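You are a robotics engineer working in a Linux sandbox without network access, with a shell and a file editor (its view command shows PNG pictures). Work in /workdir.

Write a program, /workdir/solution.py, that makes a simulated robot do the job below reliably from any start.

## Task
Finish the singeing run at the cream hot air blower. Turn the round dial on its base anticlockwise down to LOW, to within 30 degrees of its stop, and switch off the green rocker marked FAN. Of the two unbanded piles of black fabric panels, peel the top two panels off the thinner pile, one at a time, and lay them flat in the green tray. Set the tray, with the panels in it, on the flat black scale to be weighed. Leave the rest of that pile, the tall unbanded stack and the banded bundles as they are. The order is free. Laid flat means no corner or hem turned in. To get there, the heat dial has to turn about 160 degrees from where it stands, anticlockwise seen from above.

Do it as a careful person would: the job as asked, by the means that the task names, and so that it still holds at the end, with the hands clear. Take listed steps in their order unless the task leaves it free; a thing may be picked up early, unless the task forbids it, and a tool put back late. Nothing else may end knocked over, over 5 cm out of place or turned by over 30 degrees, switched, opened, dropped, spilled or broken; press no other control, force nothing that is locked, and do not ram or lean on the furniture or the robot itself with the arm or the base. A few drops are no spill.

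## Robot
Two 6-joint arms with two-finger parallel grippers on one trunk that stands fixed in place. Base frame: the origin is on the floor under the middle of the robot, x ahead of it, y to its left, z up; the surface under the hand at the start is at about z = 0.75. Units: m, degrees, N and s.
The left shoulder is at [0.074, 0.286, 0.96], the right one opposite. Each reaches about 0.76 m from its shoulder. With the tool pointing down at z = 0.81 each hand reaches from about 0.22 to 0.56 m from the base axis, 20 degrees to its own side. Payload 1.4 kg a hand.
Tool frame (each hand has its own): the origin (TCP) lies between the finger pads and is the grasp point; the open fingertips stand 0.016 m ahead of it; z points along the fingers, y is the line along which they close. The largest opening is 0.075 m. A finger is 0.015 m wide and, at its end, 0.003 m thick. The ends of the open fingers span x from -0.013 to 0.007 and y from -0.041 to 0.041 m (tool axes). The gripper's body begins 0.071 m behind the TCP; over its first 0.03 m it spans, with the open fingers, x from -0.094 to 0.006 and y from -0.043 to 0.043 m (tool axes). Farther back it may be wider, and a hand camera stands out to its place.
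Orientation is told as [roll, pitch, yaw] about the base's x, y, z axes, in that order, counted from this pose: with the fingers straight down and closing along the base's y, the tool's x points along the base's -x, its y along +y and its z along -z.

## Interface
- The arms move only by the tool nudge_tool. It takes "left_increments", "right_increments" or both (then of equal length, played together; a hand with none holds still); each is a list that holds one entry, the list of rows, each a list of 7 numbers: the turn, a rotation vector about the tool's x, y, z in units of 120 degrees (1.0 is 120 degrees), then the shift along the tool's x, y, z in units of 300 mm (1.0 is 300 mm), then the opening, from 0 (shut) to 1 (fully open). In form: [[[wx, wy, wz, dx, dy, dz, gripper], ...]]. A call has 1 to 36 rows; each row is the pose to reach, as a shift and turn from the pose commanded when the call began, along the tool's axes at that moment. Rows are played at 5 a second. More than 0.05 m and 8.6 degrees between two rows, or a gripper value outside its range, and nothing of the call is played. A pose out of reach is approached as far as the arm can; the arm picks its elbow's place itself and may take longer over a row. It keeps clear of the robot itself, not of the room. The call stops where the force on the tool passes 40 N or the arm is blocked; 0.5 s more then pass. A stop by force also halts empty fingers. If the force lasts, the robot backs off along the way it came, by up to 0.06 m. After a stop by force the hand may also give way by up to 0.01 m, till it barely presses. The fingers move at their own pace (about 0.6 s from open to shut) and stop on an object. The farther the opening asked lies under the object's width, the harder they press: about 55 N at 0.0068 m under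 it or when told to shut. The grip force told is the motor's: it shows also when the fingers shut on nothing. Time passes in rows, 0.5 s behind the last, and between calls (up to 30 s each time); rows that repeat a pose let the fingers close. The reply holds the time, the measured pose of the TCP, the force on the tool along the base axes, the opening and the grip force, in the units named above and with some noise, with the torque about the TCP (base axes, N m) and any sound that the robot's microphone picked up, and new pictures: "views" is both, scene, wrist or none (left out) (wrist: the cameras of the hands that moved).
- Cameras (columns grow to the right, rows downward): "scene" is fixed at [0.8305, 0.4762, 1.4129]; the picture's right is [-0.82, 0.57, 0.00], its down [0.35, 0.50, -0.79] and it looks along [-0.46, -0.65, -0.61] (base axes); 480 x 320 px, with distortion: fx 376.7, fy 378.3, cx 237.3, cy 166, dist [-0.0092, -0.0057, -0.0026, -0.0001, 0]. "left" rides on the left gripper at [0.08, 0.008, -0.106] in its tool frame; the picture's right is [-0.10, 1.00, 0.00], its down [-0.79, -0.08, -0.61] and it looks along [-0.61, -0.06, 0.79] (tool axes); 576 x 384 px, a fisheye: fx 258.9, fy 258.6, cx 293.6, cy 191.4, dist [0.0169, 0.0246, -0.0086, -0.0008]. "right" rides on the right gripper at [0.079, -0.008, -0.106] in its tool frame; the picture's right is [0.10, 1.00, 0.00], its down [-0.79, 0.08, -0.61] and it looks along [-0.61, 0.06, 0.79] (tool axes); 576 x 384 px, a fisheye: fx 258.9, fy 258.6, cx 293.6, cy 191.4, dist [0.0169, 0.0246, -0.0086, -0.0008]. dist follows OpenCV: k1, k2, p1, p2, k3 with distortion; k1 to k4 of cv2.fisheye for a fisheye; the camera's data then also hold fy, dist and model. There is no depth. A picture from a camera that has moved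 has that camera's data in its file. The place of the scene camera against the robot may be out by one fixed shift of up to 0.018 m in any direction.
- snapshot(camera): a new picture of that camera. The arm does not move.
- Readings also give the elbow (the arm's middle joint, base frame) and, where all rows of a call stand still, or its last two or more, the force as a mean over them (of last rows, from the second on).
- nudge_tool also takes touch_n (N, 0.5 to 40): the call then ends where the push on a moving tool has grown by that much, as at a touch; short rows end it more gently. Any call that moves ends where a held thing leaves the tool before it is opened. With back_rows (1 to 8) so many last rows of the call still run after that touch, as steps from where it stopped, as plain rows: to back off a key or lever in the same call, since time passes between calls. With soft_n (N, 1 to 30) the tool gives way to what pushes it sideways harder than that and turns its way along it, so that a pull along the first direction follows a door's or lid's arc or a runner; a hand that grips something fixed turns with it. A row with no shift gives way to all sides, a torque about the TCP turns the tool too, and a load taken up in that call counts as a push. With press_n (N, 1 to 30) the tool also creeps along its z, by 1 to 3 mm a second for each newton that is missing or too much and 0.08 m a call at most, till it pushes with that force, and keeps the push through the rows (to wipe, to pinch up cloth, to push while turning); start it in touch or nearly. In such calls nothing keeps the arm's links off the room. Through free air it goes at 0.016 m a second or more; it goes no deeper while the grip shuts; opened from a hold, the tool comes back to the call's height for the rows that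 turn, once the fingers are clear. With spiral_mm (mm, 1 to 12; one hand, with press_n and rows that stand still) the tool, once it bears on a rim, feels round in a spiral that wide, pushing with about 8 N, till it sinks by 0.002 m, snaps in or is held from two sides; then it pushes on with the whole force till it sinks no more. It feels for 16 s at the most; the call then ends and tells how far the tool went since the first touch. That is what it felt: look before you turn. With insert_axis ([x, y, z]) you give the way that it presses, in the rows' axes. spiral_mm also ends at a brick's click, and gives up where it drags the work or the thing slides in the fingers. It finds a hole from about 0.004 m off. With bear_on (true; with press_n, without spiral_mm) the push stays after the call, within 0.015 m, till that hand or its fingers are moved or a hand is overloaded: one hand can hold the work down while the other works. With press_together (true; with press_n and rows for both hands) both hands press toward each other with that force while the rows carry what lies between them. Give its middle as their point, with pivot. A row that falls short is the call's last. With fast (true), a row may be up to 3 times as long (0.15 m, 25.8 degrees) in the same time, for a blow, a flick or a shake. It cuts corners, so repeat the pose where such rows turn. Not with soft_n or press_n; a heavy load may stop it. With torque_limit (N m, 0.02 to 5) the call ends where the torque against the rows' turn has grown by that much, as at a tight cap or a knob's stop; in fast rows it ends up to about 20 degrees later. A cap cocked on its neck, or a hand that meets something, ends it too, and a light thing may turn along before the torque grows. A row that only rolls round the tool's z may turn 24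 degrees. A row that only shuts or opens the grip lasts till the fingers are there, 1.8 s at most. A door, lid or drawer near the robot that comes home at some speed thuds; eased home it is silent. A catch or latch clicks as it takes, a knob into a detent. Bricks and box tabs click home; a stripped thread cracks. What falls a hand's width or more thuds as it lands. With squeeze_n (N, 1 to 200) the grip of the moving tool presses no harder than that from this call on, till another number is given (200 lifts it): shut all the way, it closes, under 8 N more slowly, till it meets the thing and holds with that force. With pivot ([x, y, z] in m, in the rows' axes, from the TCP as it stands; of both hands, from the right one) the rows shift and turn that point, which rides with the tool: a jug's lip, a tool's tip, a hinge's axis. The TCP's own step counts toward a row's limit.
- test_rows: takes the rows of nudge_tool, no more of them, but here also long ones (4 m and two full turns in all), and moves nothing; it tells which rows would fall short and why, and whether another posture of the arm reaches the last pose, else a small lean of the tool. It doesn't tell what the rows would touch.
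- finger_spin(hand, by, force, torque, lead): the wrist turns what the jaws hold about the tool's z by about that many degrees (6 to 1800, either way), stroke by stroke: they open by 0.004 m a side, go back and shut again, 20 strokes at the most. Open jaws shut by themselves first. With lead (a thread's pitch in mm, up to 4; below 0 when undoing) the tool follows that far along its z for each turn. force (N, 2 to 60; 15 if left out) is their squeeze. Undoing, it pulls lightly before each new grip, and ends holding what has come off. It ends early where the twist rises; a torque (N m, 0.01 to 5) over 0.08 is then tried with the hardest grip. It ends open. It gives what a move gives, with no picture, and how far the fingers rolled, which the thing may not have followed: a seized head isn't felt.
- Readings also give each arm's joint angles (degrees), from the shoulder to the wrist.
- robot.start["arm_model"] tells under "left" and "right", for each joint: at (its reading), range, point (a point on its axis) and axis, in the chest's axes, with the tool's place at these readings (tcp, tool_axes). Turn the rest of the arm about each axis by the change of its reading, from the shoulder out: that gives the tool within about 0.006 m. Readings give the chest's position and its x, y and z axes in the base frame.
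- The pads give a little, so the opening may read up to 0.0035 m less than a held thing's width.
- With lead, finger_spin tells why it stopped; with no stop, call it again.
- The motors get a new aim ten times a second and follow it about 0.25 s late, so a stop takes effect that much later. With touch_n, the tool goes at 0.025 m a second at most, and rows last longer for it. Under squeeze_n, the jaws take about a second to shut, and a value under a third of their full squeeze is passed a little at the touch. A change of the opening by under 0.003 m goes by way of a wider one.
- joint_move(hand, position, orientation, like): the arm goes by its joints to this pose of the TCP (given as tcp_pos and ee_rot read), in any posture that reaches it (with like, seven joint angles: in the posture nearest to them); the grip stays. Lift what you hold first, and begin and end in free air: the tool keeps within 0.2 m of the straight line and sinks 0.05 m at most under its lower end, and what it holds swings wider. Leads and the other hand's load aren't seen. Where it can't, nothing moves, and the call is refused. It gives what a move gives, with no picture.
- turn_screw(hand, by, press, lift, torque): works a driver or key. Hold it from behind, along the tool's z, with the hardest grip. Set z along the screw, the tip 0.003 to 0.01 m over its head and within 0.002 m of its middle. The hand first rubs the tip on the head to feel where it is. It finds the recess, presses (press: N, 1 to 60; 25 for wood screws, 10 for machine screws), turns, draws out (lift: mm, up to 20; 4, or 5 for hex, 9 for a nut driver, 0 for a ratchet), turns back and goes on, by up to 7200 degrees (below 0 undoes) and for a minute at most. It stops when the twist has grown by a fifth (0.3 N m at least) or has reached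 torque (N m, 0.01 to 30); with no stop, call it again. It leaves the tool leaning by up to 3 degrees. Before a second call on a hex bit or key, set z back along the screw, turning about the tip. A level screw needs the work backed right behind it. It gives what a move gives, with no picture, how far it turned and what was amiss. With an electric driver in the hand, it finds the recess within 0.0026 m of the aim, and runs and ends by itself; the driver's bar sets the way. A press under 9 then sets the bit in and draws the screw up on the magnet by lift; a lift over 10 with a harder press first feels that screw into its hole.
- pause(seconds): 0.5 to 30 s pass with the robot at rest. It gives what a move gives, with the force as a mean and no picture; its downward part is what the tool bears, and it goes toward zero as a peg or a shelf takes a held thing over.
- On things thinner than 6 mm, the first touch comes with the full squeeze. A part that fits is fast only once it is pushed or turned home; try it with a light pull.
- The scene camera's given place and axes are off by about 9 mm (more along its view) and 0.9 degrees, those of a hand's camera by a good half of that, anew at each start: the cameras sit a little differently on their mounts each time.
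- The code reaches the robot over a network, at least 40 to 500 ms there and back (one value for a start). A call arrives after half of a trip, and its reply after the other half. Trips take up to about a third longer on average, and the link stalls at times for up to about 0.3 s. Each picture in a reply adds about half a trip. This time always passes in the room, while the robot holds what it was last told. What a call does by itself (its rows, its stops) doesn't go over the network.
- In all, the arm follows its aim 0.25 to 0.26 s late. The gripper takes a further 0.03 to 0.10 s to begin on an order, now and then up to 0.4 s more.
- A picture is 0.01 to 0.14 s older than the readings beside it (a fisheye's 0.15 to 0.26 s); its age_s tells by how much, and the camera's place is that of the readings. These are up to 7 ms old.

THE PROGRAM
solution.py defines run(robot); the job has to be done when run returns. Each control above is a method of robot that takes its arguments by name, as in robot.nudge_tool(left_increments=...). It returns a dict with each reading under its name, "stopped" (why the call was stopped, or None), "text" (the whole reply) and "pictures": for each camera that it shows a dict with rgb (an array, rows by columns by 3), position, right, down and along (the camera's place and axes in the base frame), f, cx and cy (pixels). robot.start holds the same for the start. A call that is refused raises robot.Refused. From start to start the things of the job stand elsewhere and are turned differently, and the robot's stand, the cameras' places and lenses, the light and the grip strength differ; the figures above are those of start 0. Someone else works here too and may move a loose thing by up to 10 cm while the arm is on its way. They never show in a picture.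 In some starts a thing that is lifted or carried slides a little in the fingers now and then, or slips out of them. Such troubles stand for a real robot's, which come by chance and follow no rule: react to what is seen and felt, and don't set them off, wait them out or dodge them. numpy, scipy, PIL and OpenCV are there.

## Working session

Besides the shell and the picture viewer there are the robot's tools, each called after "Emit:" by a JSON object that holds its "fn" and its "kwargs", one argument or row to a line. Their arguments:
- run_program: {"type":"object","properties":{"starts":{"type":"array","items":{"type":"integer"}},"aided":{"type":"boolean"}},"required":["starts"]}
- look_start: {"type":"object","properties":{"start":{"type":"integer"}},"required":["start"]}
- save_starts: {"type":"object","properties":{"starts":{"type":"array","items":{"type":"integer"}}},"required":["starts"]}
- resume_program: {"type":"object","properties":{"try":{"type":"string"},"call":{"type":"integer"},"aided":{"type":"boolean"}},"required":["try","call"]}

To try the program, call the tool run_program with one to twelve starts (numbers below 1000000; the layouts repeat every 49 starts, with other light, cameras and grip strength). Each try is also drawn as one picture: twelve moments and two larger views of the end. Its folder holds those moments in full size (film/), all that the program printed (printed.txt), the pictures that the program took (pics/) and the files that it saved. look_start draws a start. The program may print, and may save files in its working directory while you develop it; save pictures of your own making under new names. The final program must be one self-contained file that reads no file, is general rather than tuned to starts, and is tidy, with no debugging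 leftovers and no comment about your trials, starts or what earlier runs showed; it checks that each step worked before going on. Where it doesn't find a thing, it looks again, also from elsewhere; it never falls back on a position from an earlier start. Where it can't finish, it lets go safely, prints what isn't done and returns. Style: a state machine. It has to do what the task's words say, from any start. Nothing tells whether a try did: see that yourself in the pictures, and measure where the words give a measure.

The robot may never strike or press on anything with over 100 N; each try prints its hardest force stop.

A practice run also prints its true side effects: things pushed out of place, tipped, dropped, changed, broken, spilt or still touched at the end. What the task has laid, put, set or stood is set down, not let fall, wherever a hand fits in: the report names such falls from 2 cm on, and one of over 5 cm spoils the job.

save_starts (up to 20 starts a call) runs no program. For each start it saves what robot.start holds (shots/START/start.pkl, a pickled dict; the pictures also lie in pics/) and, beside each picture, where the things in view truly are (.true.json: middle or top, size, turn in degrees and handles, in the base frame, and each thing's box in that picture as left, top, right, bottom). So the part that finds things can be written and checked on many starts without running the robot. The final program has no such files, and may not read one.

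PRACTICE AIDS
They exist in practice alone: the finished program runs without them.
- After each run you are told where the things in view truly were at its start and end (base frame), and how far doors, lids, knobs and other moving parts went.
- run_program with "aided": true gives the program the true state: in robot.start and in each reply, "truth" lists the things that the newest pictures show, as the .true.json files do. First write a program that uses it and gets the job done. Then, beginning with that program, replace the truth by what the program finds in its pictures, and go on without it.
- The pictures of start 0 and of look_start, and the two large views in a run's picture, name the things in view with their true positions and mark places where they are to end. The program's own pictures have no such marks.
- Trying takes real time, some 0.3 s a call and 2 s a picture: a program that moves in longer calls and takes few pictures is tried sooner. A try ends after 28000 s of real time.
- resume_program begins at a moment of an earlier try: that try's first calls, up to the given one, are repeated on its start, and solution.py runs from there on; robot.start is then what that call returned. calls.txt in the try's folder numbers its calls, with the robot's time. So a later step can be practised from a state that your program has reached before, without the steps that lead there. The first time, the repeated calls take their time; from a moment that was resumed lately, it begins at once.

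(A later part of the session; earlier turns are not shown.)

```bash
cd /workdir/dev; cat p1_geometry.py p2_camera.py p3_finding.py
```

```text
import collections
import contextlib
import functools
import itertools

import cv2
import numpy as np
from scipy import fft, ndimage, sparse
from scipy.sparse.csgraph import connected_components
from scipy.spatial.transform import Rotation

# ----------------------------------------------------------------------------
# Poses and the arms' kinematics (metres and degrees)
# ----------------------------------------------------------------------------

SIDES = ("left", "right")
OTHER = {"left": "right", "right": "left"}
UP = np.array([0.0, 0.0, 1.0])
FINGERS_DOWN = np.diag([-1.0, 1.0, -1.0])
SHOULDER = {"left": np.array([0.06, 0.3, 0.96]), "right": np.array([0.06, -0.3, 0.96])}
SHOULDER_LINK, UPPER_ARM, FOREARM, WRIST_LINK = 0.02, 0.264, 0.25224, 0.074
FOREARM_CRANK = np.radians(13.76)
WRIST_TO_TCP = np.array([0.044, 0.0, 0.1663])
BEAM_MIDDLE, BEAM_HALF = np.array([0.04, 0.0, 0.822]), np.array([0.123, 0.433, 0.038])
FULL_GAP = 0.075
TIP = 0.016
TABLE_HEIGHT = 0.75


def spin(axis, degrees):
    """Rotation matrix about named base axes."""
    return Rotation.from_euler(axis, degrees, degrees=True).as_matrix()


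def from_rotvec(vector):
    return cv2.Rodrigues(np.asarray(vector, float))[0]


def rotvec(matrix):
    return Rotation.from_matrix(matrix[:3, :3]).as_rotvec()


def pose(rotation=np.eye(3), position=(0, 0, 0)):
    out = np.eye(4)
    out[:3, :3], out[:3, 3] = rotation, position
    return out


def inverse(frame):
    return pose(frame[:3, :3].T, -frame[:3, :3].T @ frame[:3, 3])


def carry(frame, points):
    """Points given in a frame, told in that frame's parent."""
    return np.asarray(points, float) @ frame[:3, :3].T + frame[:3, 3]


def shifted(frame, shift):
    return pose(frame[:3, :3], frame[:3, 3] + shift)


def level(x, y, z, yaw):
    """An upright frame."""
    return pose(from_rotvec(UP * np.radians(yaw)), (x, y, z))


def bearing(vector):
    return float(np.degrees(np.arctan2(vector[1], vector[0])))


def towards(degrees):
    return np.array([np.cos(np.radians(degrees)), np.sin(np.radians(degrees)), 0.0])


def wrap(degrees, period=360):
    return (degrees + period / 2) % period - period / 2


def attitude(heading, lean=0, roll=0):
    """Tool axes: the fingers lean from straight down towards the heading, then roll."""
    return (from_rotvec(UP * np.radians(heading)) @ from_rotvec([0, -np.radians(lean), 0])
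            @ FINGERS_DOWN @ from_rotvec(UP * np.radians(roll)))


def between(a, b, share):
    turn = from_rotvec(rotvec(a[:3, :3].T @ b[:3, :3]) * share)
    return pose(a[:3, :3] @ turn, a[:3, 3] + share * (b[:3, 3] - a[:3, 3]))


def apart(a, b):
    """Distance and angle between two poses."""
    cosine = (np.sum(a[:3, :3] * b[:3, :3]) - 1) / 2
    return np.linalg.norm(a[:3, 3] - b[:3, 3]), np.degrees(np.arccos(np.clip(cosine, -1, 1)))


def joints_for(side, tool):
    """Joint angles (radians, in the right arm's signs) and the shoulder-to-wrist stretch."""
    x, y, z = tool[:3, :3].T
    wrist = tool[:3, 3] - tool[:3, :3] @ WRIST_TO_TCP - SHOULDER[side]
    swing = np.arctan2(wrist[1], wrist[0])
    out = np.array([np.cos(swing), np.sin(swing), 0])
    dip = np.arctan2(-z[2], z @ out)
    hinge = np.sin(dip) * out + np.cos(dip) * UP
    far = wrist @ out - SHOULDER_LINK - WRIST_LINK * np.cos(dip)
    high = wrist[2] + WRIST_LINK * np.sin(dip)
    stretch = np.hypot(far, high)
    a, b = UPPER_ARM, FOREARM
    elbow = np.pi + FOREARM_CRANK - np.arccos(np.clip((a * a + b * b - stretch ** 2) / (2 * a * b), -1, 1))
    lift = np.arctan2(far, high) - np.arccos(np.clip((a * a + stretch ** 2 - b * b) / (2 * a * stretch), -1, 1))
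    sideways = np.arccos(np.clip(z[1] * out[0] - z[0] * out[1], -1, 1))
    roll = np.arctan2(y @ hinge, -x @ hinge)
    return np.array([swing, lift, elbow, dip - lift - elbow + np.pi / 2, sideways, roll]), stretch


def arm_at(side, joints):
    """The tool's pose, and the places of shoulder, elbow, forearm's end and wrist."""
    swing, lift, elbow, bend, sideways, roll = joints
    out = np.array([np.cos(swing), np.sin(swing), 0])
    across = np.array([-out[1], out[0], 0])

    def pointing(from_up):
        return np.sin(from_up) * out + np.cos(from_up) * UP

    last = lift + elbow + bend
    chain = SHOULDER[side] + np.cumsum([SHOULDER_LINK * out, UPPER_ARM * pointing(lift),
                                        FOREARM * pointing(lift + elbow - FOREARM_CRANK),
                                        WRIST_LINK * pointing(last)], axis=0)
    z = np.sin(sideways) * pointing(last) + np.cos(sideways) * across
    y = np.sin(sideways) * across - np.cos(sideways) * pointing(last)
    axes = np.column_stack([pointing(last + np.pi / 2), y, z]) @ from_rotvec(UP * roll)
    return pose(axes, chain[3] + axes @ WRIST_TO_TCP), chain


def sag(joints):
    """How far the joints give under the arm's own weight."""
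    lift, elbow, bend = joints[1:4]
    arm_lever = UPPER_ARM * np.sin(lift) + FOREARM * np.sin(lift + elbow - FOREARM_CRANK)
    hand_lever = np.sin(lift + elbow + bend)
    return np.radians([0, arm_lever, 0, 0.4 * hand_lever + 0.2 * np.tanh(14 * hand_lever), 0, 0])


def true_pose(side, read, errors):
    """Where the tool is when the motors read this pose; errors: six joint offsets and a shift."""
    joints = joints_for(side, read)[0]
    moved = arm_at(side, joints + errors[:6] + sag(joints))[0]
    return shifted(moved @ inverse(arm_at(side, joints)[0]) @ read, errors[6:9])


def read_pose(side, tool, errors):
    """The inverse of true_pose."""
    tool = shifted(tool, -errors[6:9])
    joints = joints_for(side, tool)[0]
    read = joints - errors[:6]
    return arm_at(side, read - sag(read - sag(read)))[0] @ inverse(arm_at(side, joints)[0]) @ tool


# ----------------------------------------------------------------------------
# Pictures, and calibration of the arms and hand cameras from the pictures
# ----------------------------------------------------------------------------

class View:
    """A picture with its camera."""

    def __init__(self, picture, side=None, read=None, errors=None, gap=FULL_GAP):
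        self.rgb = picture["rgb"]
        self.side, self.read = side, read
        self.fisheye = picture.get("model") == "fisheye"
        self.focal = np.array([picture["f"], picture.get("fy", picture["f"])])
        self.centre = np.array([picture["cx"], picture["cy"]])
        self.dist = np.array(picture.get("dist", np.zeros(5)), float)
        u, _, v = np.linalg.svd(np.column_stack([picture["right"], picture["down"], picture["along"]]))
        self.given = pose(u @ v, picture["position"])
        self.camera = self.given if side is None else self.placed(errors)
        self.clear = self._clear_of_hand(gap)

    def placed(self, errors):
        """The camera's pose; errors: those of true_pose, then the turn and shift of the mount."""
        return (true_pose(self.side, self.read, errors) @ inverse(self.read) @ self.given
                @ pose(from_rotvec(errors[9:12]), errors[12:15]))

    def pixels(self, points, camera=None):
        camera = self.camera if camera is None else camera
        local = (np.asarray(points, float) - camera[:3, 3]) @ camera[:3, :3]
        k = self.dist
        radius = np.hypot(local[..., 0], local[..., 1]) + 1e-12
        angle = np.minimum(np.arctan2(radius, local[..., 2]), 1.5 if self.fisheye else 1.0)
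        if self.fisheye:
            bent = angle * np.polyval([k[3], k[2], k[1], k[0], 1], angle ** 2)
        else:
            bent = np.tan(angle) * np.polyval([k[1], k[0], 1], np.tan(angle) ** 2)
        return local[..., :2] * (bent / radius)[..., None] * self.focal + self.centre

    def rays(self, pixels):
        """Unit vectors in the camera's own axes."""
        matrix = np.array([[self.focal[0], 0, self.centre[0]], [0, self.focal[1], self.centre[1]], [0, 0, 1]])
        straighten = cv2.fisheye.undistortPoints if self.fisheye else cv2.undistortPoints
        flat = straighten(np.asarray(pixels, float).reshape(-1, 1, 2), matrix, self.dist).reshape(-1, 2)
        rays = np.column_stack([flat, np.ones(len(flat))])
        return rays / np.linalg.norm(rays, axis=1, keepdims=True)

    def at_height(self, pixels, z):
        """Where the pixels' rays meet a level plane."""
        rays = self.rays(pixels) @ self.camera[:3, :3].T
        return self.camera[:3, 3] + rays * (z - self.camera[2, 3]) / np.minimum(rays[:, 2:], -1e-3)

    def _clear_of_hand(self, gap):
        """Mask of the pixels that show the room rather than the hand or the lens's rim."""
        mask = np.ones(self.rgb.shape[:2], np.uint8)
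        if self.side is None:
            return mask
        rows, columns = np.indices(mask.shape)
        mask[np.hypot(columns - self.centre[0], rows - self.centre[1]) > 1.1 * self.focal[0]] = 0
        parts = [[(x, sign * (gap / 2 + y), z) for x, z, wide in
                  ((0.013, 0.022, 0.01), (-0.015, 0.022, 0.01), (0.012, -0.06, 0.03), (-0.07, -0.06, 0.03))
                  for y in (-0.009, wide)] for sign in (-1, 1)]
        parts.append(list(itertools.product((-0.08, 0.01), (-0.06, 0, 0.06), (-0.06, -0.11))))
        for part in parts:
            outline = self.pixels(carry(self.read, part), self.given).astype(np.int32)
            cv2.fillConvexPoly(mask, cv2.convexHull(outline), 0)
        return mask

    def tones(self):
        """Log brightness, and log of red over green with the grey hand as the neutral."""
        rgb = cv2.GaussianBlur(self.rgb.astype(np.float32), (0, 0), 0.6) + 8
        redness = np.log(rgb[..., 0] / rgb[..., 1])
        middle = np.s_[:, rgb.shape[1] // 4:-rgb.shape[1] // 4]
        return np.dstack([np.log(rgb.mean(axis=2)), redness - np.median(redness[middle][self.clear[middle] == 0])])

    def features(self):
        """Rays and descriptors of the picture's corners and blobs."""
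        grey = np.uint8(16 * np.sqrt(cv2.cvtColor(self.rgb, cv2.COLOR_RGB2GRAY).astype(np.float32)))
        keys, words = cv2.SIFT_create(1800, contrastThreshold=0.014).detectAndCompute(grey, self.clear)
        if not keys:
            return np.zeros((0, 3)), np.zeros((0, 128), np.float32)
        return self.rays(np.array([key.pt for key in keys]) - 0.25), np.sqrt(words / words.sum(axis=1, keepdims=True))


def matches(one, other):
    """Indices of the features that two views share."""
    (rays_a, words_a), (rays_b, words_b) = one.features, other.features
    none = np.zeros((2, 0), int)
    if min(len(rays_a), len(rays_b)) < 20:
        return none
    alike = words_a @ words_b.T
    a, b = np.arange(len(alike)), alike.argmax(axis=1)
    best, mutual = alike[a, b], alike.argmax(axis=0)[b] == a
    alike[a, b] = 0
    baseline = other.camera[:3, 3] - one.camera[:3, 3]
    off_plane = np.cross(rays_a @ one.camera[:3, :3].T, rays_b[b] @ other.camera[:3, :3].T) @ baseline
    good = (mutual & (1 - best < 0.6 * (1 - alike.max(axis=1)))
            & (np.abs(off_plane) < 0.15 * np.linalg.norm(baseline) + 0.003))
    a, b = a[good], b[good]
    if len(a) < 16:
        return none
    agree = cv2.findEssentialMat(rays_a[a, :2] / rays_a[a, 2:], rays_b[b, :2] / rays_b[b, 2:],
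                                 np.eye(3), cv2.USAC_DEFAULT, 0.99, 0.005)[1]
    return none if agree is None or agree.sum() < 13 else np.array([a, b])[:, agree[:, 0] > 0]


def feature_tracks(views):
    """For every sighting of a point seen three times or more: its view, its point and its ray."""
    counts = [len(view.features[0]) for view in views]
    first = np.concatenate([[0], np.cumsum(counts)])
    links = np.hstack([matches(views[i], views[j]) + first[[i, j], None]
                       for i, j in itertools.combinations(range(len(views)), 2)])
    graph = sparse.coo_matrix((np.ones(links.shape[1]), tuple(links)), shape=(first[-1], first[-1]))
    point = connected_components(graph, directed=False)[1]
    owner = np.repeat(np.arange(len(views)), counts)
    sightings = np.zeros((point.max() + 1, len(views)), int)
    np.add.at(sightings, (point, owner), 1)
    keep = ((sightings.sum(axis=1) >= 3) & (sightings.max(axis=1) == 1))[point]
    rays = np.vstack([view.features[0] for view in views])
    return owner[keep], np.unique(point[keep], return_inverse=True)[1], rays[keep]


def summed(index, values, size):
    out = np.zeros((size,) + values.shape[1:])
    np.add.at(out, index, values)
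    return out


def calibrate(views, errors):
    """Bundle adjustment of joint offsets, camera mounts and each view's joint play.

    Updates the arms' errors and the views' cameras. Returns how many sightings of
    well-located points agree with the result, for the side that has fewer.
    """
    owner, point, seen = feature_tracks(views)
    if len(owner) < 100:
        return 0
    n, m = len(views), point.max() + 1
    spread = np.concatenate([np.radians([0.5, 0.5, 0.5, 2.5, 2, 2]), [0.004] * 3,
                             np.radians([0.4] * 3), [0.003, 0.003, 0.006]] * 2
                            + [np.radians([0.12, 0.05, 0.05, 0.12, 0.15, 0.12])] * n)
    used = [np.r_[15 * SIDES.index(view.side) + np.arange(15), 30 + 6 * k + np.arange(6)]
            for k, view in enumerate(views)]
    unknowns, weight = np.zeros(len(spread)), np.ones(len(owner))

    def centred(side, own):
        """The readings are about right in the middle of the reach, whatever the joints' offsets."""
        middle = pose(FINGERS_DOWN, SHOULDER[side] * [1, 0.7, 1] + [0.32, 0, -0.15])
        drift = true_pose(side, middle, np.r_[own[:6], 0, 0, 0])[:3, 3] - middle[:3, 3]
        return np.r_[own[:6], own[6:9] - drift, own[9:15]]

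    def place(view, own):
        return view.placed(centred(view.side, own) + np.r_[own[15:], np.zeros(9)])

    for tolerance in (0.05, 0.03, 0.02, 0.01, 0.006, 0.004, 0.003, 0.002, 0.002, 0.002, 0.002):
        cameras = np.array([place(view, unknowns[own]) for view, own in zip(views, used)])
        slopes = np.zeros((n, 6, len(unknowns)))
        for k, (view, own) in enumerate(zip(views, used)):
            for column, nudge in zip(own, 1e-6 * np.eye(21)):
                moved = inverse(cameras[k]) @ place(view, unknowns[own] + nudge)
                slopes[k, :, column] = 1e6 * moved[[2, 0, 1, 0, 1, 2], [1, 2, 0, 3, 3, 3]]
        slopes = slopes.reshape(6 * n, -1)
        axes, origin = cameras[owner, :3, :3], cameras[owner, :3, 3]
        world = np.einsum("nij,nj->ni", axes, seen)
        sideways = np.eye(3) - world[:, :, None] * world[:, None]
        pull = weight
        for _ in range(3):
            normal = summed(point, sideways * pull[:, None, None], m) + 1e-9 * np.eye(3)
            right = summed(point, sideways @ origin[..., None] * pull[:, None, None], m)
            cloud = np.linalg.solve(normal, right)[..., 0]
            local = np.einsum("nji,nj->ni", axes, cloud[point] - origin)
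            depth = np.linalg.norm(local, axis=1) + 1e-9
            unit = local / depth[:, None]
            error = np.linalg.norm(unit - seen, axis=1)
            weight = 1 / (1 + (error / tolerance) ** 2)
            pull = weight / np.maximum(depth, 0.1) ** 2
        trust = (np.sqrt(weight) * (depth > 0.1) * (error < 0.3) / (0.7 * tolerance))[:, None, None]
        bend = trust * (np.eye(3) - unit[:, :, None] * unit[:, None]) / depth[:, None, None]
        jacobian = np.concatenate([bend @ np.cross(np.eye(3), local[:, None]), -bend,
                                   bend @ axes.transpose(0, 2, 1), trust * (unit - seen)[..., None]], axis=2)
        square = jacobian.transpose(0, 2, 1) @ jacobian
        by_view, by_point = summed(owner, square, n), summed(point, square, m)
        mixed = summed(point * n + owner, square[:, :6, 6:9], m * n).reshape(m, 6 * n, 3)
        reduced = mixed @ np.linalg.inv(by_point[:, 6:9, 6:9] + 1e-6 * np.eye(3))
        curve = sparse.block_diag(by_view[:, :6, :6]).toarray() - np.tensordot(reduced, mixed, ([0, 2], [0, 2]))
        slope = by_view[:, :6, 9].ravel() - np.einsum("mij,mj->i", reduced, by_point[:, 6:9, 9])
        unknowns -= np.linalg.solve(slopes.T @ curve @ slopes + np.diag(spread ** -2),
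                                    slopes.T @ slope + unknowns / spread ** 2)
    for view, own in zip(views, used):
        view.camera = place(view, unknowns[own])
    for side, own in zip(SIDES, unknowns[:30].reshape(2, 15)):
        errors[side] = centred(side, own)
    sides = np.array([view.side for view in views])[owner]
    agree = error < 0.005
    sharp = (summed(point, agree, m) >= 3) & (np.linalg.eigvalsh(normal)[:, 0] > 0.06)
    return min(np.sum(agree & sharp[point] & (sides == side)) for side in SIDES)


# ----------------------------------------------------------------------------
# Finding things: the pictures are laid onto level planes and matched with drawings
# ----------------------------------------------------------------------------

PALE, RED = 2, 3
LIFTS = np.linspace(-0.006, 0.006, 7)


def rounded_box(half_x, half_y, radius):
    return [(x * (half_x - radius), y * (half_y - radius)) + radius * towards(90 * corner + turn)[:2]
            for corner, (x, y) in enumerate(((1, 1), (-1, 1), (-1, -1), (1, -1))) for turn in (0, 30, 60, 90)]


class Drawing:
    """A thing's top face, in millimetres: its outline and its pale or coloured marks.

    A mark is (channel, weight, x, y, half length, half width).
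    """

    def __init__(self, outline, marks=(), edge_weight=1.0):
        self.outline = np.column_stack([outline, np.zeros(len(outline))]) / 1000
        points, normals = [], []
        for a, b in zip(self.outline, np.roll(self.outline, -1, axis=0)):
            count = int(np.linalg.norm(b - a) / 0.001) + 1
            points += list(np.linspace(a, b, count, endpoint=False))
            normals += [bearing(b - a) + 90] * count
        self.rim, self.normals, self.edge_weight = np.array(points), np.radians(normals), edge_weight
        self.marks = [(channel, weight, np.mgrid[x - dx:x + dx + 1, y - dy:y + dy + 1, 0:1].reshape(3, -1).T / 1000)
                      for channel, weight, x, y, dx, dy in marks]
        self.radius = np.linalg.norm(self.outline, axis=1).max() + 0.015

    @functools.lru_cache(maxsize=200)
    def template(self, yaw, step):
        half = int(self.radius / step) + 2
        out = np.zeros((2 * half + 1, 2 * half + 1, 4), np.float32)
        twice = 2 * (self.normals + np.radians(yaw))
        edges = [(0, self.edge_weight * np.cos(twice), self.rim), (1, self.edge_weight * np.sin(twice), self.rim)]
        for channel, weight, points in edges + self.marks:
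            cell, part = np.divmod(carry(level(0, 0, 0, yaw), points)[:, :2] / step + half, 1)
            for corner in itertools.product((0, 1), repeat=2):
                columns, rows = (cell + corner).astype(int).T
                share = np.prod(1 - np.abs(part - corner), axis=1)
                np.add.at(out, (rows, columns, channel), share * weight / len(points))
        return out


PLATE = Drawing([(-49, 52), (115, 52), (115, -52), (-49, -52)], edge_weight=0.2, marks=(
    (PALE, 0.2, -19, 28, 5, 15), (PALE, 0.2, -19, -27, 5, 17), (PALE, 0.2, 72, 24, 5, 14),
    (PALE, 0.2, 72, -21, 5, 19), (PALE, 0.1, 52, -9, 5, 14), (PALE, -0.1, -33, 0, 4, 44),
    (PALE, -0.1, 23, 36, 30, 10), (PALE, -0.1, 23, -36, 30, 10), (PALE, -0.1, 95, 1, 12, 7),
    (RED, 0.3, 95, -22, 12, 7), (RED, -0.3, 95, 24, 12, 7)))
SCALE = Drawing(rounded_box(110, 85, 20), edge_weight=0.8, marks=(
    (PALE, 0.3, -87, 0, 12, 30), (PALE, 0.2, 88, 0, 3, 20), (PALE, -0.2, -66, 0, 5, 30), (PALE, -0.1, 75, 0, 5, 30)))
DISPLAY = Drawing(rounded_box(14, 32, 0.5), edge_weight=0.5, marks=(
    (PALE, 0.6, 0, 0, 12, 30), (PALE, -0.2, 0, 40, 12, 5), (PALE, -0.2, 0, -40, 12, 5)))
ROCKER = Drawing(rounded_box(11, 6.5, 0.5))
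KNOB = Drawing(rounded_box(14, 14, 13), edge_weight=0, marks=(
    (PALE, 1.0, 9, 0, 5, 1), (PALE, -0.4, 7, 6, 4, 2), (PALE, -0.4, 7, -6, 4, 2), (PALE, -0.2, -5, 0, 5, 8)))
TRAY = Drawing(rounded_box(130, 85, 16), edge_weight=0.6, marks=tuple(
    (RED, weight, sign * x, sign * y, dx, dy) for sign in (-1, 1) for weight, x, y, dx, dy in
    ((-0.15, 122, 0, 7, 70), (-0.15, 0, 77, 115, 7), (0.08, 138, 0, 7, 70), (0.08, 0, 93, 115, 7))))
QUARTER_CUT = Drawing([(-81, 38), (-86, -46), (-55, -37.5), (-28, -33), (-5, -34), (22, -39), (32, -45), (47, -63),
                       (54, -66.5), (84, -53), (85, -39), (68, -3), (57, 13), (40, 25), (12, 45), (0, 49.5),
                       (-22, 49), (-50, 40)])
COLLAR_CUT = Drawing([(-77, 53), (-88, -37), (-58, -24), (-28, -27), (-3, -36), (27, -55), (52, -58), (82, -28),
                      (87, -15), (84, 5), (62, 35), (42, 38), (2, 34), (-38, 39)])

Found = collections.namedtuple("Found", "score frame")


def ground(frame, half_x, half_y, step):
    """A grid of points on a frame's own level plane; columns run along its x."""
    x, y = np.meshgrid(np.arange(-half_x, half_x + 1), np.arange(-half_y, half_y + 1))
    return carry(frame, np.dstack([x, y, 0 * x]) * step)


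def laid_flat(view, grid):
    """A view's log brightness and redness at the grid's points, and how well it sees each."""
    pixels = view.pixels(grid).astype(np.float32)
    to_camera = view.camera[:3, 3] - grid
    at_beam = grid + to_camera * (BEAM_MIDDLE[2] + BEAM_HALF[2] - grid[..., 2:]) / to_camera[..., 2:]
    hidden = np.all(np.abs(at_beam - BEAM_MIDDLE) < BEAM_HALF + 0.015, axis=-1)
    sight = (0.3 * to_camera[..., 2] / np.sum(to_camera ** 2, axis=-1)) ** 2
    sight *= cv2.remap(view.clear, pixels, None, cv2.INTER_NEAREST) & ~hidden
    shade, redness = cv2.split(cv2.remap(view.tones, pixels, None, cv2.INTER_LINEAR, borderMode=cv2.BORDER_REPLICATE))
    return shade, redness, sight.astype(np.float32)


def evidence(views, grid, step):
    """What the views agree on in a plane: edges (two channels, by direction), paleness, redness."""
    total, weight = np.zeros(grid.shape[:2] + (4,), np.float32), np.full(grid.shape[:2], 0.05, np.float32)
    for view in views:
        shade, redness, sight = laid_flat(view, grid)
        smooth = max(0.8, 0.0012 / step)
        dy, dx = np.gradient(cv2.GaussianBlur(shade, (0, 0), smooth) * smooth)
        strength = dx * dx + dy * dy + 0.02 ** 2
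        pale = np.tanh((shade - cv2.blur(shade, (int(0.025 / step) * 2 + 1,) * 2)) / 0.4)
        total += sight[..., None] * np.dstack([(dx * dx - dy * dy) / strength, 2 * dx * dy / strength,
                                               pale, np.tanh(redness / 0.4)])
        weight += sight
    return total / weight[..., None]


def best_views(views, point, count):
    grid = ground(pose(position=point), 3, 3, 0.025)
    sights = [laid_flat(view, grid)[2].mean() for view in views]
    return [views[k] for k in np.argsort(sights)[::-1][:count] if sights[k] >= 0.1 * max(sights)]


class Slices:
    """The evidence in level planes at several heights, for a search at every place and turn."""

    STEP = 0.0035

    def __init__(self, views, heights, centre=(0.42, 0), half=(0.55, 0.94)):
        cells = [int(length / self.STEP) for length in half]
        self.heights = np.array(heights)
        self.grid = ground(level(*centre[:2], 0, 0), *cells, self.STEP)
        self.size = [fft.next_fast_len(length + 30, True) for length in self.grid.shape[:2]]
        self.spectra = np.array([self._spectrum(evidence(views, self.grid + z * UP, self.STEP)) for z in heights])

    def _spectrum(self, image):
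        return fft.rfft2(image.transpose(2, 0, 1), self.size)

    def find(self, drawing, count, near=None):
        """The best places for a drawing, at all heights or in the planes near one."""
        chosen = np.s_[:] if near is None else np.abs(self.heights - near) < 0.012
        heights, spectra = self.heights[chosen], self.spectra[chosen]
        rows, columns = self.grid.shape[:2]
        top, yaws = np.zeros((2, len(heights), rows, columns), np.float32)
        for yaw in range(0, 360, 5):
            template = drawing.template(yaw, self.STEP)
            scores = fft.irfft2(np.sum(spectra * self._spectrum(template).conj(), axis=1), self.size)
            scores = np.roll(scores, len(template) // 2, (1, 2))[:, :rows, :columns]
            yaws[scores > top] = yaw
            top = np.maximum(top, scores)
        places = []
        for _ in range(count):
            best = np.unravel_index(top.argmax(), top.shape)
            places.append(Found(top[best], level(*self.grid[best[1:]][:2], heights[best[0]], yaws[best])))
            top[:, np.linalg.norm(self.grid - self.grid[best[1:]], axis=2) < 0.08] = -1
        return places


def refine(views, drawing, frame, lifts=(0,), turns=np.arange(-5, 5.1, 0.5), shift=0.015, step=0.001):
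    """The best fit of a drawing near a frame."""
    views = best_views(views, frame[:3, 3], 6)
    cells = int(shift / step)
    half = len(drawing.template(0, step)) // 2 + cells
    fits = []
    for lift in lifts:
        seen = evidence(views, ground(shifted(frame, UP * lift), half, half, step), step)
        for turn in turns:
            _, score, _, cell = cv2.minMaxLoc(cv2.matchTemplate(seen, drawing.template(turn, step), cv2.TM_CCORR))
            fits.append(Found(score, frame @ level(*(np.array(cell) - cells) * step, lift, turn)))
    return max(fits, key=lambda fit: fit.score)


def search_near(views, drawing, frame):
    """The best fit of a drawing at a frame's height, within a hand's length or so of it."""
    slices = Slices(views, [frame[2, 3]], frame[:3, 3], (0.15 + drawing.radius,) * 2)
    return refine(views, drawing, slices.find(drawing, 1)[0].frame)


def is_banded(views, top):
    """Whether a pale line runs across the top of a pile."""
    pale = evidence(best_views(views, top[:3, 3], 6), ground(top, 50, 35, 0.002), 0.002)[25:50, 15:65, PALE]
    return np.median(ndimage.maximum_filter1d(pale, 5, axis=1), axis=0).max() > 0.55


def panels_in_tray(views, floor):
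    """Fit up to two flat panels to what is not green on the tray's floor.

    Returns their frames, and the part of a panel's area by which the fit and the picture disagree.
    """
    step = 0.002
    grid = ground(floor, 60, 38, step)
    _, redness, sight = np.array([laid_flat(view, grid) for view in views]).transpose(1, 0, 2, 3)
    seen = sight.sum(axis=0) > 0
    redness = np.max(np.where(sight > 0, redness, -9), axis=0)
    dark = seen & (redness > 0.45 * np.percentile(redness[seen], 10))
    area = cv2.contourArea(np.float32(QUARTER_CUT.outline[:, :2] / step))
    frames, covered = [], np.zeros_like(dark)
    while len(frames) < 2 and np.sum(dark & ~covered) > 0.12 * area:
        gain = np.float32(dark & ~covered) - 2 * np.float32(seen & ~dark)
        fits = []
        for yaw in range(0, 360, 2):
            shape = filled(carry(level(0, 0, 0, yaw), QUARTER_CUT.outline) / step + 52, (105, 105))
            _, score, _, cell = cv2.minMaxLoc(cv2.filter2D(gain, -1, np.float32(shape), borderType=cv2.BORDER_CONSTANT))
            fits.append(Found(score, level(*(np.array(cell) - (60, 38)) * step, 0, yaw)))
        best = max(fits, key=lambda fit: fit.score).frame
        covered |= filled(carry(best, QUARTER_CUT.outline) / step + (60, 38, 0), dark.shape)
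        frames.append(floor @ best)
    return frames, ndimage.binary_opening(seen & (dark != covered), np.ones((3, 3))).sum() / area


def filled(outline, shape):
    return cv2.fillPoly(np.zeros(shape, np.uint8), [np.int32(outline[:, :2] * 16)], 1, shift=4) > 0


def sinking(first, later, floor):
    """How far a held tray's floor has sunk away from the hand between two of that hand's views."""
    _, pattern, sight = laid_flat(first, ground(floor, 58, 36, 0.002))
    floor = later.camera @ inverse(first.camera) @ floor

    def likeness(drop):
        redness = laid_flat(later, ground(shifted(floor, -drop * UP), 63, 41, 0.002))[1]
        return cv2.matchTemplate(redness, pattern, cv2.TM_CCOEFF_NORMED, mask=np.uint8(sight > 0)).max()

    return max(np.arange(0, 0.046, 0.002), key=likeness)
```

```bash
cd /workdir/dev; cat p4_planning.py p5_rig.py p7_bench.py
```

```text
# ----------------------------------------------------------------------------
# Reach, and keeping clear of things
# ----------------------------------------------------------------------------

JOINT_LIMITS = np.radians([[-140, -60, 5, -84, 20, -112], [140, 115, 160, 84, 160, 112]])
LONGEST_STRETCH = 0.505
HAND_CAMERA = np.array([0.08, 0.0, -0.106])
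CLEAR_SIGHT = np.array([-0.26, 0.0, 0.966])

# Balls (x, y, z, radius in the tool's axes) that cover a finger, and the rest of the hand.
FINGER_BALLS = np.array([(0, 0.002, 0.011, 0.005), (-0.003, 0.004, -0.004, 0.008), (0, 0.007, -0.028, 0.009),
                         (-0.024, 0.006, -0.024, 0.009), (-0.046, 0.009, -0.046, 0.01)]
                        + [(x, 0.012, -0.061, 0.013) for x in (-0.082, -0.056, -0.03, -0.003)])
HAND_BALLS = np.array([(x, y, -0.085, 0.014) for x in (-0.08, -0.056, -0.032, -0.008) for y in (-0.034, 0, 0.034)]
                      + [(-0.044, 0, -0.125, 0.034), (0.089, 0, -0.122, 0.023), (0.04, 0, -0.126, 0.012)])


def box(frame, middle, half):
    return inverse(frame @ pose(position=middle)), np.array(half)


def cylinder(frame, one_end, other_end, radius):
    a, b = carry(frame, [one_end, other_end])
    axes = np.linalg.svd([b - a])[2].T
    return inverse(pose(axes, (a + b) / 2)), np.array([np.linalg.norm(b - a) / 2, radius])


def distances(points, solids):
    """From each point to the nearest of the boxes and cylinders."""
    nearest = np.full(len(points), 1.0)
    for to_local, half in solids:
        local = np.abs(carry(to_local, points))
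        if len(half) == 2:
            local = np.column_stack([local[:, 0], np.hypot(local[:, 1], local[:, 2])])
        beyond = local - half
        nearest = np.minimum(nearest, np.linalg.norm(np.maximum(beyond, 0), axis=1) + np.minimum(beyond.max(axis=1), 0))
    return nearest


TRUNK = [box(pose(), BEAM_MIDDLE, BEAM_HALF), cylinder(pose(), (0, 0, 0.85), (0, 0, 1.8), 0.03)] + [
    cylinder(pose(position=shoulder), -0.1 * UP, 0.05 * UP, 0.06) for shoulder in SHOULDER.values()]


def blower_solids(plate):
    """Base, motor, flange and head, from the frame of the control plate."""
    return [box(plate, (0.025, -0.078, -0.018), (0.085, 0.133, 0.017)),
            cylinder(plate, (-0.036, -0.118, 0.071), (0.06, -0.118, 0.071), 0.053),
            cylinder(plate, (0.055, -0.118, 0.071), (0.14, -0.118, 0.071), 0.075),
            cylinder(plate, (0.17, -0.2, 0.329), (0.091, 0.085, 0.215), 0.044)]


def tray_solids(rim):
    return [box(rim, (sign * x, sign * y, -0.035), (dx, dy, 0.035))
            for sign in (-1, 1) for x, y, dx, dy in ((0.1285, 0, 0.0015, 0.085), (0, 0.0835, 0.13, 0.0015))]


def stack_solids(top):
    return [box(top, (0, -0.005, -0.05), (0.088, 0.056, 0.05))]


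def reaches(side, tool, errors):
    joints, stretch = joints_for(side, shifted(tool, -errors[6:9]))
    joints = joints - errors[:6]
    return stretch < LONGEST_STRETCH and np.all((JOINT_LIMITS[0] < joints) & (joints < JOINT_LIMITS[1]))


def arm_balls(side, tool, gap, tips=True):
    """Balls that cover the forearm, the wrist with its jutting motor, and the hand."""
    finger = FINGER_BALLS[0 if tips else 2:] + [0, gap / 2, 0, 0]
    balls = np.vstack([HAND_BALLS, finger, finger * [1, -1, 1, 1]])
    balls[:, :3] = carry(tool, balls[:, :3])
    joints = joints_for(side, tool)[0]
    _, elbow, forearm, wrist = arm_at(side, joints)[1]
    motor = wrist + 0.12 * (forearm - wrist) + tool[:3, :3] @ [-np.cos(joints[5]), np.sin(joints[5]), 0] * 0.062
    links = np.vstack([np.linspace(elbow, forearm, 6), wrist, motor])
    return np.vstack([balls, np.column_stack([links, np.full(len(links), 0.041)])])


def clearance(side, tools, gap, solids, tips=True):
    balls = np.vstack([arm_balls(side, tool, gap, tips) for tool in tools])
    return np.min(distances(balls[:, :3], solids) - balls[:, 3])


def straight(start, targets, pace=0.03):
    """Poses along straight lines, no more than the pace apart."""
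    tools = [start]
    for target in targets:
        begin = tools[-1]
        distance, angle = apart(begin, target)
        rows = max(1, int(np.ceil(max(distance / pace, angle / min(8, 400 * pace)))))
        tools += [between(begin, target, (row + 1) / rows) for row in range(rows)]
    return tools[1:]


def arc(side, start, target):
    """Poses along the way on which all joints turn evenly."""
    a, b = joints_for(side, start)[0], joints_for(side, target)[0]
    rows = 2
    while True:
        tools = [arm_at(side, a + (b - a) * row / rows)[0] for row in range(rows + 1)]
        excess = np.max(np.array([apart(*pair) for pair in zip(tools, tools[1:])]) / (0.035, 7.5))
        if excess < 1:
            return tools[1:]
        rows = int(rows * excess) + 1


def perch(side, swing, distance=0.3, height=1.0, turn=0, lean=22, roll=0):
    """A pose in free air, told from the shoulder."""
    place = SHOULDER[side] * [1, 1, 0] + distance * towards(swing) + height * UP
    return pose(attitude(swing + turn, lean, roll), place)


def route(side, start, target, gap, solids, errors):
    """The simplest way between two poses that keeps as clear of the solids as its ends do, or None."""
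    def drawn_in(tool, lift):
        return shifted(tool, lift * UP - 0.07 * towards(bearing(tool[:3, 3] - SHOULDER[side])))

    def perched(tool):
        joints = np.degrees(joints_for(side, tool)[0])
        return perch(side, joints[0], roll=joints[5] / 2)

    wanted = min(0.025, clearance(side, [start, target], gap, solids) - 0.004)
    leave, arrive = ([[], [drawn_in(tool, 0.07)], [drawn_in(tool, 0.01)], [perched(tool)],
                      [drawn_in(tool, 0.03), perched(tool)], [shifted(tool, 0.08 * UP), perched(tool)]]
                     for tool in (start, target))
    for first, second in sorted(itertools.product(leave, arrive), key=lambda pair: len(pair[0] + pair[1])):
        stops = [start, *first, *second[::-1], target]
        if all(reaches(side, stop, errors) for stop in stops[1:-1]):
            tools = [tool for pair in zip(stops, stops[1:]) for tool in arc(side, *pair)]
            if clearance(side, tools, gap, solids) > wanted:
                return tools
    return None


def vantages(point, distance, from_side, handicaps):
    """(side, pose) from which a hand's camera shows a point, the steepest and nearest views first.

    from_side tilts the wanted view towards that bearing; handicaps tell, in degrees, which hand to prefer.
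    """
    wanted = -UP if from_side is None else -0.85 * UP - 0.53 * towards(from_side)
    options = []
    for side, turn, lean, roll in itertools.product(handicaps, range(-90, 91, 30), range(-15, 56, 10), range(-90, 91, 45)):
        axes = attitude(bearing(point - SHOULDER[side]) + turn, lean, roll)
        cost = np.degrees(np.linalg.norm(axes @ CLEAR_SIGHT - wanted)) + 0.1 * (abs(turn) + abs(roll)) + handicaps[side]
        options += [(cost + 400 * farther, side, pose(axes, point - axes @ ((distance + farther) * CLEAR_SIGHT + HAND_CAMERA)))
                    for farther in (0, 0.03, 0.07)]
    return [option[1:] for option in sorted(options, key=lambda option: option[0])]


# ----------------------------------------------------------------------------
# Moving the hands
# ----------------------------------------------------------------------------

class Stuck(Exception):
    """A step cannot go on as things stand."""


class Slipped(Stuck):
    """What the fingers held has left them."""


class Rig:
    """The robot's hands and cameras, worked in true (calibrated) poses."""

    def __init__(self, robot):
        self.robot = robot
        self.last = robot.start
        self.errors = {side: np.zeros(15) for side in SIDES}
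        self.aim = {side: self.read(side) for side in SIDES}
        self.opening = {side: min(FULL_GAP, self.gap(side)) for side in SIDES}

    def read(self, side):
        return pose(spin("xyz", self.last[side + "_ee_rot"]) @ FINGERS_DOWN, self.last[side + "_tcp_pos"])

    def tool(self, side):
        """Where the tool is."""
        return true_pose(side, self.read(side), self.errors[side])

    def aimed(self, side):
        """Where the tool was last told to be."""
        return true_pose(side, self.aim[side], self.errors[side])

    def gap(self, side):
        return self.last[side + "_finger_gap"]

    def holds(self, side):
        return self.opening[side] == 0 and self.gap(side) > 0.001

    def play(self, paths, **options):
        """Play each hand's list of (pose, finger gap)."""
        for first in range(0, max(map(len, paths.values())), 36):
            rows = {}
            for side, path in paths.items():
                origin, steps = inverse(self.aim[side]), []
                for tool, gap in path[first:first + 36]:
                    self.aim[side], self.opening[side] = read_pose(side, tool, self.errors[side]), gap
                    step = origin @ self.aim[side]
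                    steps.append(np.r_[np.degrees(rotvec(step)) / 120, step[:3, 3] / 0.3,
                                       np.clip(gap / FULL_GAP, 0, 1)].tolist())
                rows[side + "_increments"] = [steps]
            self.last = self.robot.nudge_tool(**rows, **options)
            stopped = self.last["stopped"]
            if stopped or "out of reach" in self.last["text"]:
                short = np.array([apart(self.aim[side], self.read(side)) for side in paths])
                for side in paths:
                    self._rest(side)
                if "left the tool" in (stopped or ""):
                    raise Slipped(stopped)
                if stopped or np.any(short > (0.05, 10)):
                    raise Stuck(stopped or "a pose was out of reach")

    def _rest(self, side):
        """Aim at where the tool stands, since a halt leaves the robot's own aim unknown."""
        self.aim[side] = self.read(side)
        with contextlib.suppress(self.robot.Refused):
            self.last = self.robot.joint_move(hand=side, position=self.last[side + "_tcp_pos"],
                                              orientation=self.last[side + "_ee_rot"],
                                              like=self.last[side + "_joint angles"])

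    def follow(self, side, tools, gap=None, **options):
        self.play({side: [(tool, self.opening[side] if gap is None else gap) for tool in tools]}, **options)

    def move(self, side, *targets, pace=0.03):
        """Go in straight lines through the targets."""
        self.follow(side, straight(self.aimed(side), targets, pace))

    def step(self, side, shift, pace=0.03):
        self.move(side, shifted(self.aimed(side), shift), pace=pace)

    def swing(self, targets):
        """Go by the joints, with open fingers, to where each hand reads its target."""
        arcs = {side: arc(side, self.aimed(side), true_pose(side, target, self.errors[side]))
                for side, target in targets.items()}
        rows = max(map(len, arcs.values()))
        self.play({side: [(tool, FULL_GAP) for tool in tools + tools[-1:] * (rows - len(tools))]
                   for side, tools in arcs.items()})

    def grip(self, side, gap, squeeze=200, rows=3):
        self.follow(side, [self.aimed(side)] * rows, gap, squeeze_n=squeeze)

    def settle(self, side, target, within=0.0015):
        """Take out what the soft joints leave between the tool and its target; returns the extra shift."""
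        gain, miss = 1, np.zeros(3)
        for _ in range(7):
            before, miss = miss, target[:3, 3] - self.tool(side)[:3, 3]
            if np.linalg.norm(miss) < within or apart(self.aimed(side), target)[0] > 0.025:
                break
            gain = 0.5 if miss @ before < 0 else gain
            self.step(side, gain * miss)
        return self.aimed(side)[:3, 3] - target[:3, 3]

    def look(self, side):
        self.last = self.robot.pause(seconds=0.5)
        picture = self.robot.snapshot(camera=side)["pictures"][side]
        return View(picture, side, self.read(side), self.errors[side], self.gap(side))


# ----------------------------------------------------------------------------
# The workbench: what is known of it, and moving about and looking on it
# ----------------------------------------------------------------------------

# The calibration sweep, high above the table: (swing, distance, height, turn, lean, roll).
SWEEP = ((-35, 0.30, 1.08, 0, 18, 0), (-28, 0.42, 1.12, 35, 38, -40), (-18, 0.25, 1.10, -40, 30, 20),
         (-10, 0.42, 1.08, 0, 24, 60), (0, 0.30, 1.14, 0, 45, 0), (10, 0.42, 1.08, 0, 24, -60),
         (18, 0.25, 1.10, 40, 30, -20), (28, 0.42, 1.12, -35, 38, 40), (35, 0.30, 1.08, 0, 18, 0))
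# Further views, close to the robot and out to its sides; the right arm takes their mirror image.
WIDER_SWEEP = ((-25, 0.32, 1.02, 0, 15, -90), (0, 0.32, 1.02, 0, 15, 0), (30, 0.32, 1.0, 0, 15, 90),
               (50, 0.32, 1.0, 0, 20, 90), (70, 0.28, 1.0, -40, 15, 45), (90, 0.32, 1.0, 40, 20, 90))
MIRROR = {"left": np.ones(6), "right": np.array([-1, 1, 1, -1, 1, -1])}
# A parked hand is out of the other's way, and its camera shows the middle of the table.
PARKED = {side: perch(side, *MIRROR[side] * (30, 0.26, 1.08, -30, 40, 30)) for side in SIDES}

# Each thing's drawing, the height of that face above what it stands on, and the least score that counts.
THINGS = {"blower": (PLATE, 0.035, 0.75), "scale": (SCALE, 0.018, 0.66), "tray": (TRAY, 0.07, 0.6),
          "pile": (QUARTER_CUT, 0.017, 0.44)}
TRAY_DEPTH = 0.066
KNOB_HEIGHT = 0.022
STRAY_SCORE = 0.35


def is_among(frame, others):
    return any(np.all(np.less(apart(frame, other), (0.025, 12))) for other in others)


class Bench:
    def __init__(self, rig):
        self.rig = rig
        self.views = []
        self.places = {}
        self.stacks = []

    def solids(self, without=()):
        shapes = {"blower": blower_solids, "tray": tray_solids,
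                  "dial": lambda top: [cylinder(top, -KNOB_HEIGHT * UP, 0 * UP, 0.015)],
                  "pile": stack_solids,
                  "scale": lambda top: [box(top, (0, 0, -0.009), (0.11, 0.085, 0.009))]}
        return (TRUNK + [box(pose(), (0, 0, TABLE_HEIGHT - 0.1), (2, 2, 0.1))]
                + [solid for top in self.stacks for solid in stack_solids(top)]
                + [solid for name, top in self.places.items() if name not in without for solid in shapes[name](top)])

    def reaches(self, side, tools):
        return all(reaches(side, tool, self.rig.errors[side]) for tool in tools)

    def room(self, side, tools, gap, tips=True, without=()):
        """How far an arm keeps from everything in these poses; -1 if it does not reach them all."""
        return clearance(side, tools, gap, self.solids(without), tips) if self.reaches(side, tools) else -1

    def go(self, side, target, gap):
        """Take a hand to a pose in free air, with the other one out of its way."""
        self.park(OTHER[side])
        self._travel(side, target, gap)

    def is_parked(self, side):
        distance, angle = apart(self.rig.aimed(side), PARKED[side])
        return distance < 0.03 and angle < 10

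    def park(self, side):
        if not self.is_parked(side):
            self._travel(side, PARKED[side], self.rig.opening[side])

    def _travel(self, side, target, gap):
        narrow = min(gap, self.rig.opening[side])
        tools = route(side, self.rig.aimed(side), target, narrow, self.solids(), self.rig.errors[side])
        if tools is None:
            raise Stuck(f"the {side} hand has no clear way")
        self.rig.play({side: [(tool, narrow) for tool in tools] + [(target, gap)]})

    def _sweep(self):
        for side in SIDES:
            start = self.rig.aimed(side)[:3, 3]
            out = (start - SHOULDER[side]) * [1, 1, 0]
            if start[2] < 0.97:
                self.rig.step(side, max(0, 0.25 / np.linalg.norm(out) - 1) * out + 0.03 * UP)
                self.rig.step(side, (0.97 - start[2]) * UP)
        for row in SWEEP:
            self.rig.swing({side: perch(side, *row) for side in SIDES})
            self.views += [self.rig.look(side) for side in SIDES]

    def _sweep_wider(self):
        for side, row in itertools.product(SIDES, WIDER_SWEEP):
            tool = perch(side, *MIRROR[side] * row)
            if self.room(side, [tool], FULL_GAP) > 0.03:
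                self.go(side, tool, FULL_GAP)
                self.views.append(self.rig.look(side))

    def survey(self):
        """Look round from high up and calibrate both arms by the pictures; the second time, look wider."""
        if self.places:
            self._sweep_wider()
        else:
            self._sweep()
        if calibrate(self.views, self.rig.errors) < 200:
            raise Stuck("the pictures do not tell where the hands are")

    def take_stock(self):
        """Find the things of the job, and the piles around them, in the survey's pictures."""
        slices = Slices(self.views, TABLE_HEIGHT + np.arange(0.007, 0.08, 0.01))
        piles = [refine(self.views, cut, found.frame, LIFTS, range(-4, 5, 2), step=0.002)
                 for cut, count in ((QUARTER_CUT, 6), (COLLAR_CUT, 1)) for found in slices.find(cut, count)]
        piles = [found.frame for found in piles if found.score > THINGS["pile"][2]]
        loose = [top for top in piles if top[2, 3] < TABLE_HEIGHT + 0.04 and not is_banded(self.views, top)]
        if loose:
            self.places["pile"] = loose[0]
        self.stacks = [top for top in piles if top is not self.places.get("pile")]
        for name in ("blower", "scale", "tray"):
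            drawing, height, least = THINGS[name]
            found = refine(self.views, drawing, slices.find(drawing, 1, TABLE_HEIGHT + height)[0].frame, LIFTS)
            if found.score > least:
                self.places[name] = found.frame

    def look_at(self, point, distance, from_side=None):
        """A picture of a point, taken by an empty hand from that distance or a little more."""
        handicaps = {side: 15 * self.is_parked(side) for side in SIDES if self.rig.opening[side] > 0}
        for side, tool in vantages(point, distance, from_side, handicaps):
            if (self.room(side, [tool], FULL_GAP) > 0.025
                    and distances(np.linspace(carry(tool, HAND_CAMERA), point, 12)[:-3], self.solids()).min() > 0.015):
                self.go(side, tool, FULL_GAP)
                return self.rig.look(side)
        raise Stuck("no free hand can look there")

    def place(self, name):
        if name not in self.places:
            raise Stuck(f"the {name} was not found")
        return self.places[name]

    def track(self, name, views):
        """Bring a thing's place up to date from new pictures. Returns whether they show it."""
        drawing, _, least = THINGS[name]
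        last = self.place(name)
        stayed, moved = refine(views, drawing, last), search_near(views, drawing, last)
        found = moved if moved.score > stayed.score + 0.03 else stayed
        if found.score < least or name == "pile" and is_banded(views, found.frame):
            return False
        self.places[name] = refine(views, drawing, found.frame, LIFTS).frame if name == "blower" else found.frame
        return True

    def has_moved(self, *names):
        """Whether one of the hands, from where it is, sees one of these things away from its place."""
        for view, name in itertools.product([self.rig.look(side) for side in SIDES], names):
            drawing, last = THINGS[name][0], self.place(name)
            stayed, best = refine([view], drawing, last, turns=range(-3, 4), shift=0.01), search_near([view], drawing, last)
            print(f"[{name[0]} {stayed.score:.2f} {best.score:.2f}]")  # DEBUG
            if best.score > 1.2 * stayed.score + 0.04:
                return True
        return False

    def stray_panel(self, point, known):
        """The frame of a panel that has fallen near a point, or None; those known to lie there rank last."""
        views = [self.look_at(point, 0.28, from_side) for from_side in (None, 100, -100)]
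        slices = Slices(views, TABLE_HEIGHT + np.arange(0.002, 0.09, 0.009), point, (0.25, 0.25))
        options = []
        for found in slices.find(QUARTER_CUT, 4):
            score, frame = refine(views, QUARTER_CUT, found.frame, LIFTS, range(-4, 5, 2), step=0.002)
            distance = np.linalg.norm((frame[:3, 3] - point)[:2])
            print(f"[stray {score:.2f} {frame[:3, 3].round(3)} {bearing(frame[:3, 0]):.0f}]")  # DEBUG
            if score > STRAY_SCORE and distance < 0.12 and not is_among(frame, self.stacks):
                options.append((is_among(frame, known), -score, frame))
        return min(options, key=lambda option: option[:2])[2] if options else None

    def inspect(self, name, distance, middle=(0, 0, 0)):
        """Look at a thing afresh, from more sides if need be. Returns the views."""
        views = []
        for from_side, farther in ((None, 0), (100, 0.06), (-100, 0.06), (180, 0.12)):
            views.append(self.look_at(carry(self.place(name), middle), distance + farther, from_side))
            if self.track(name, views):
                return views
        raise Stuck(f"the {name} is not where it was")
```

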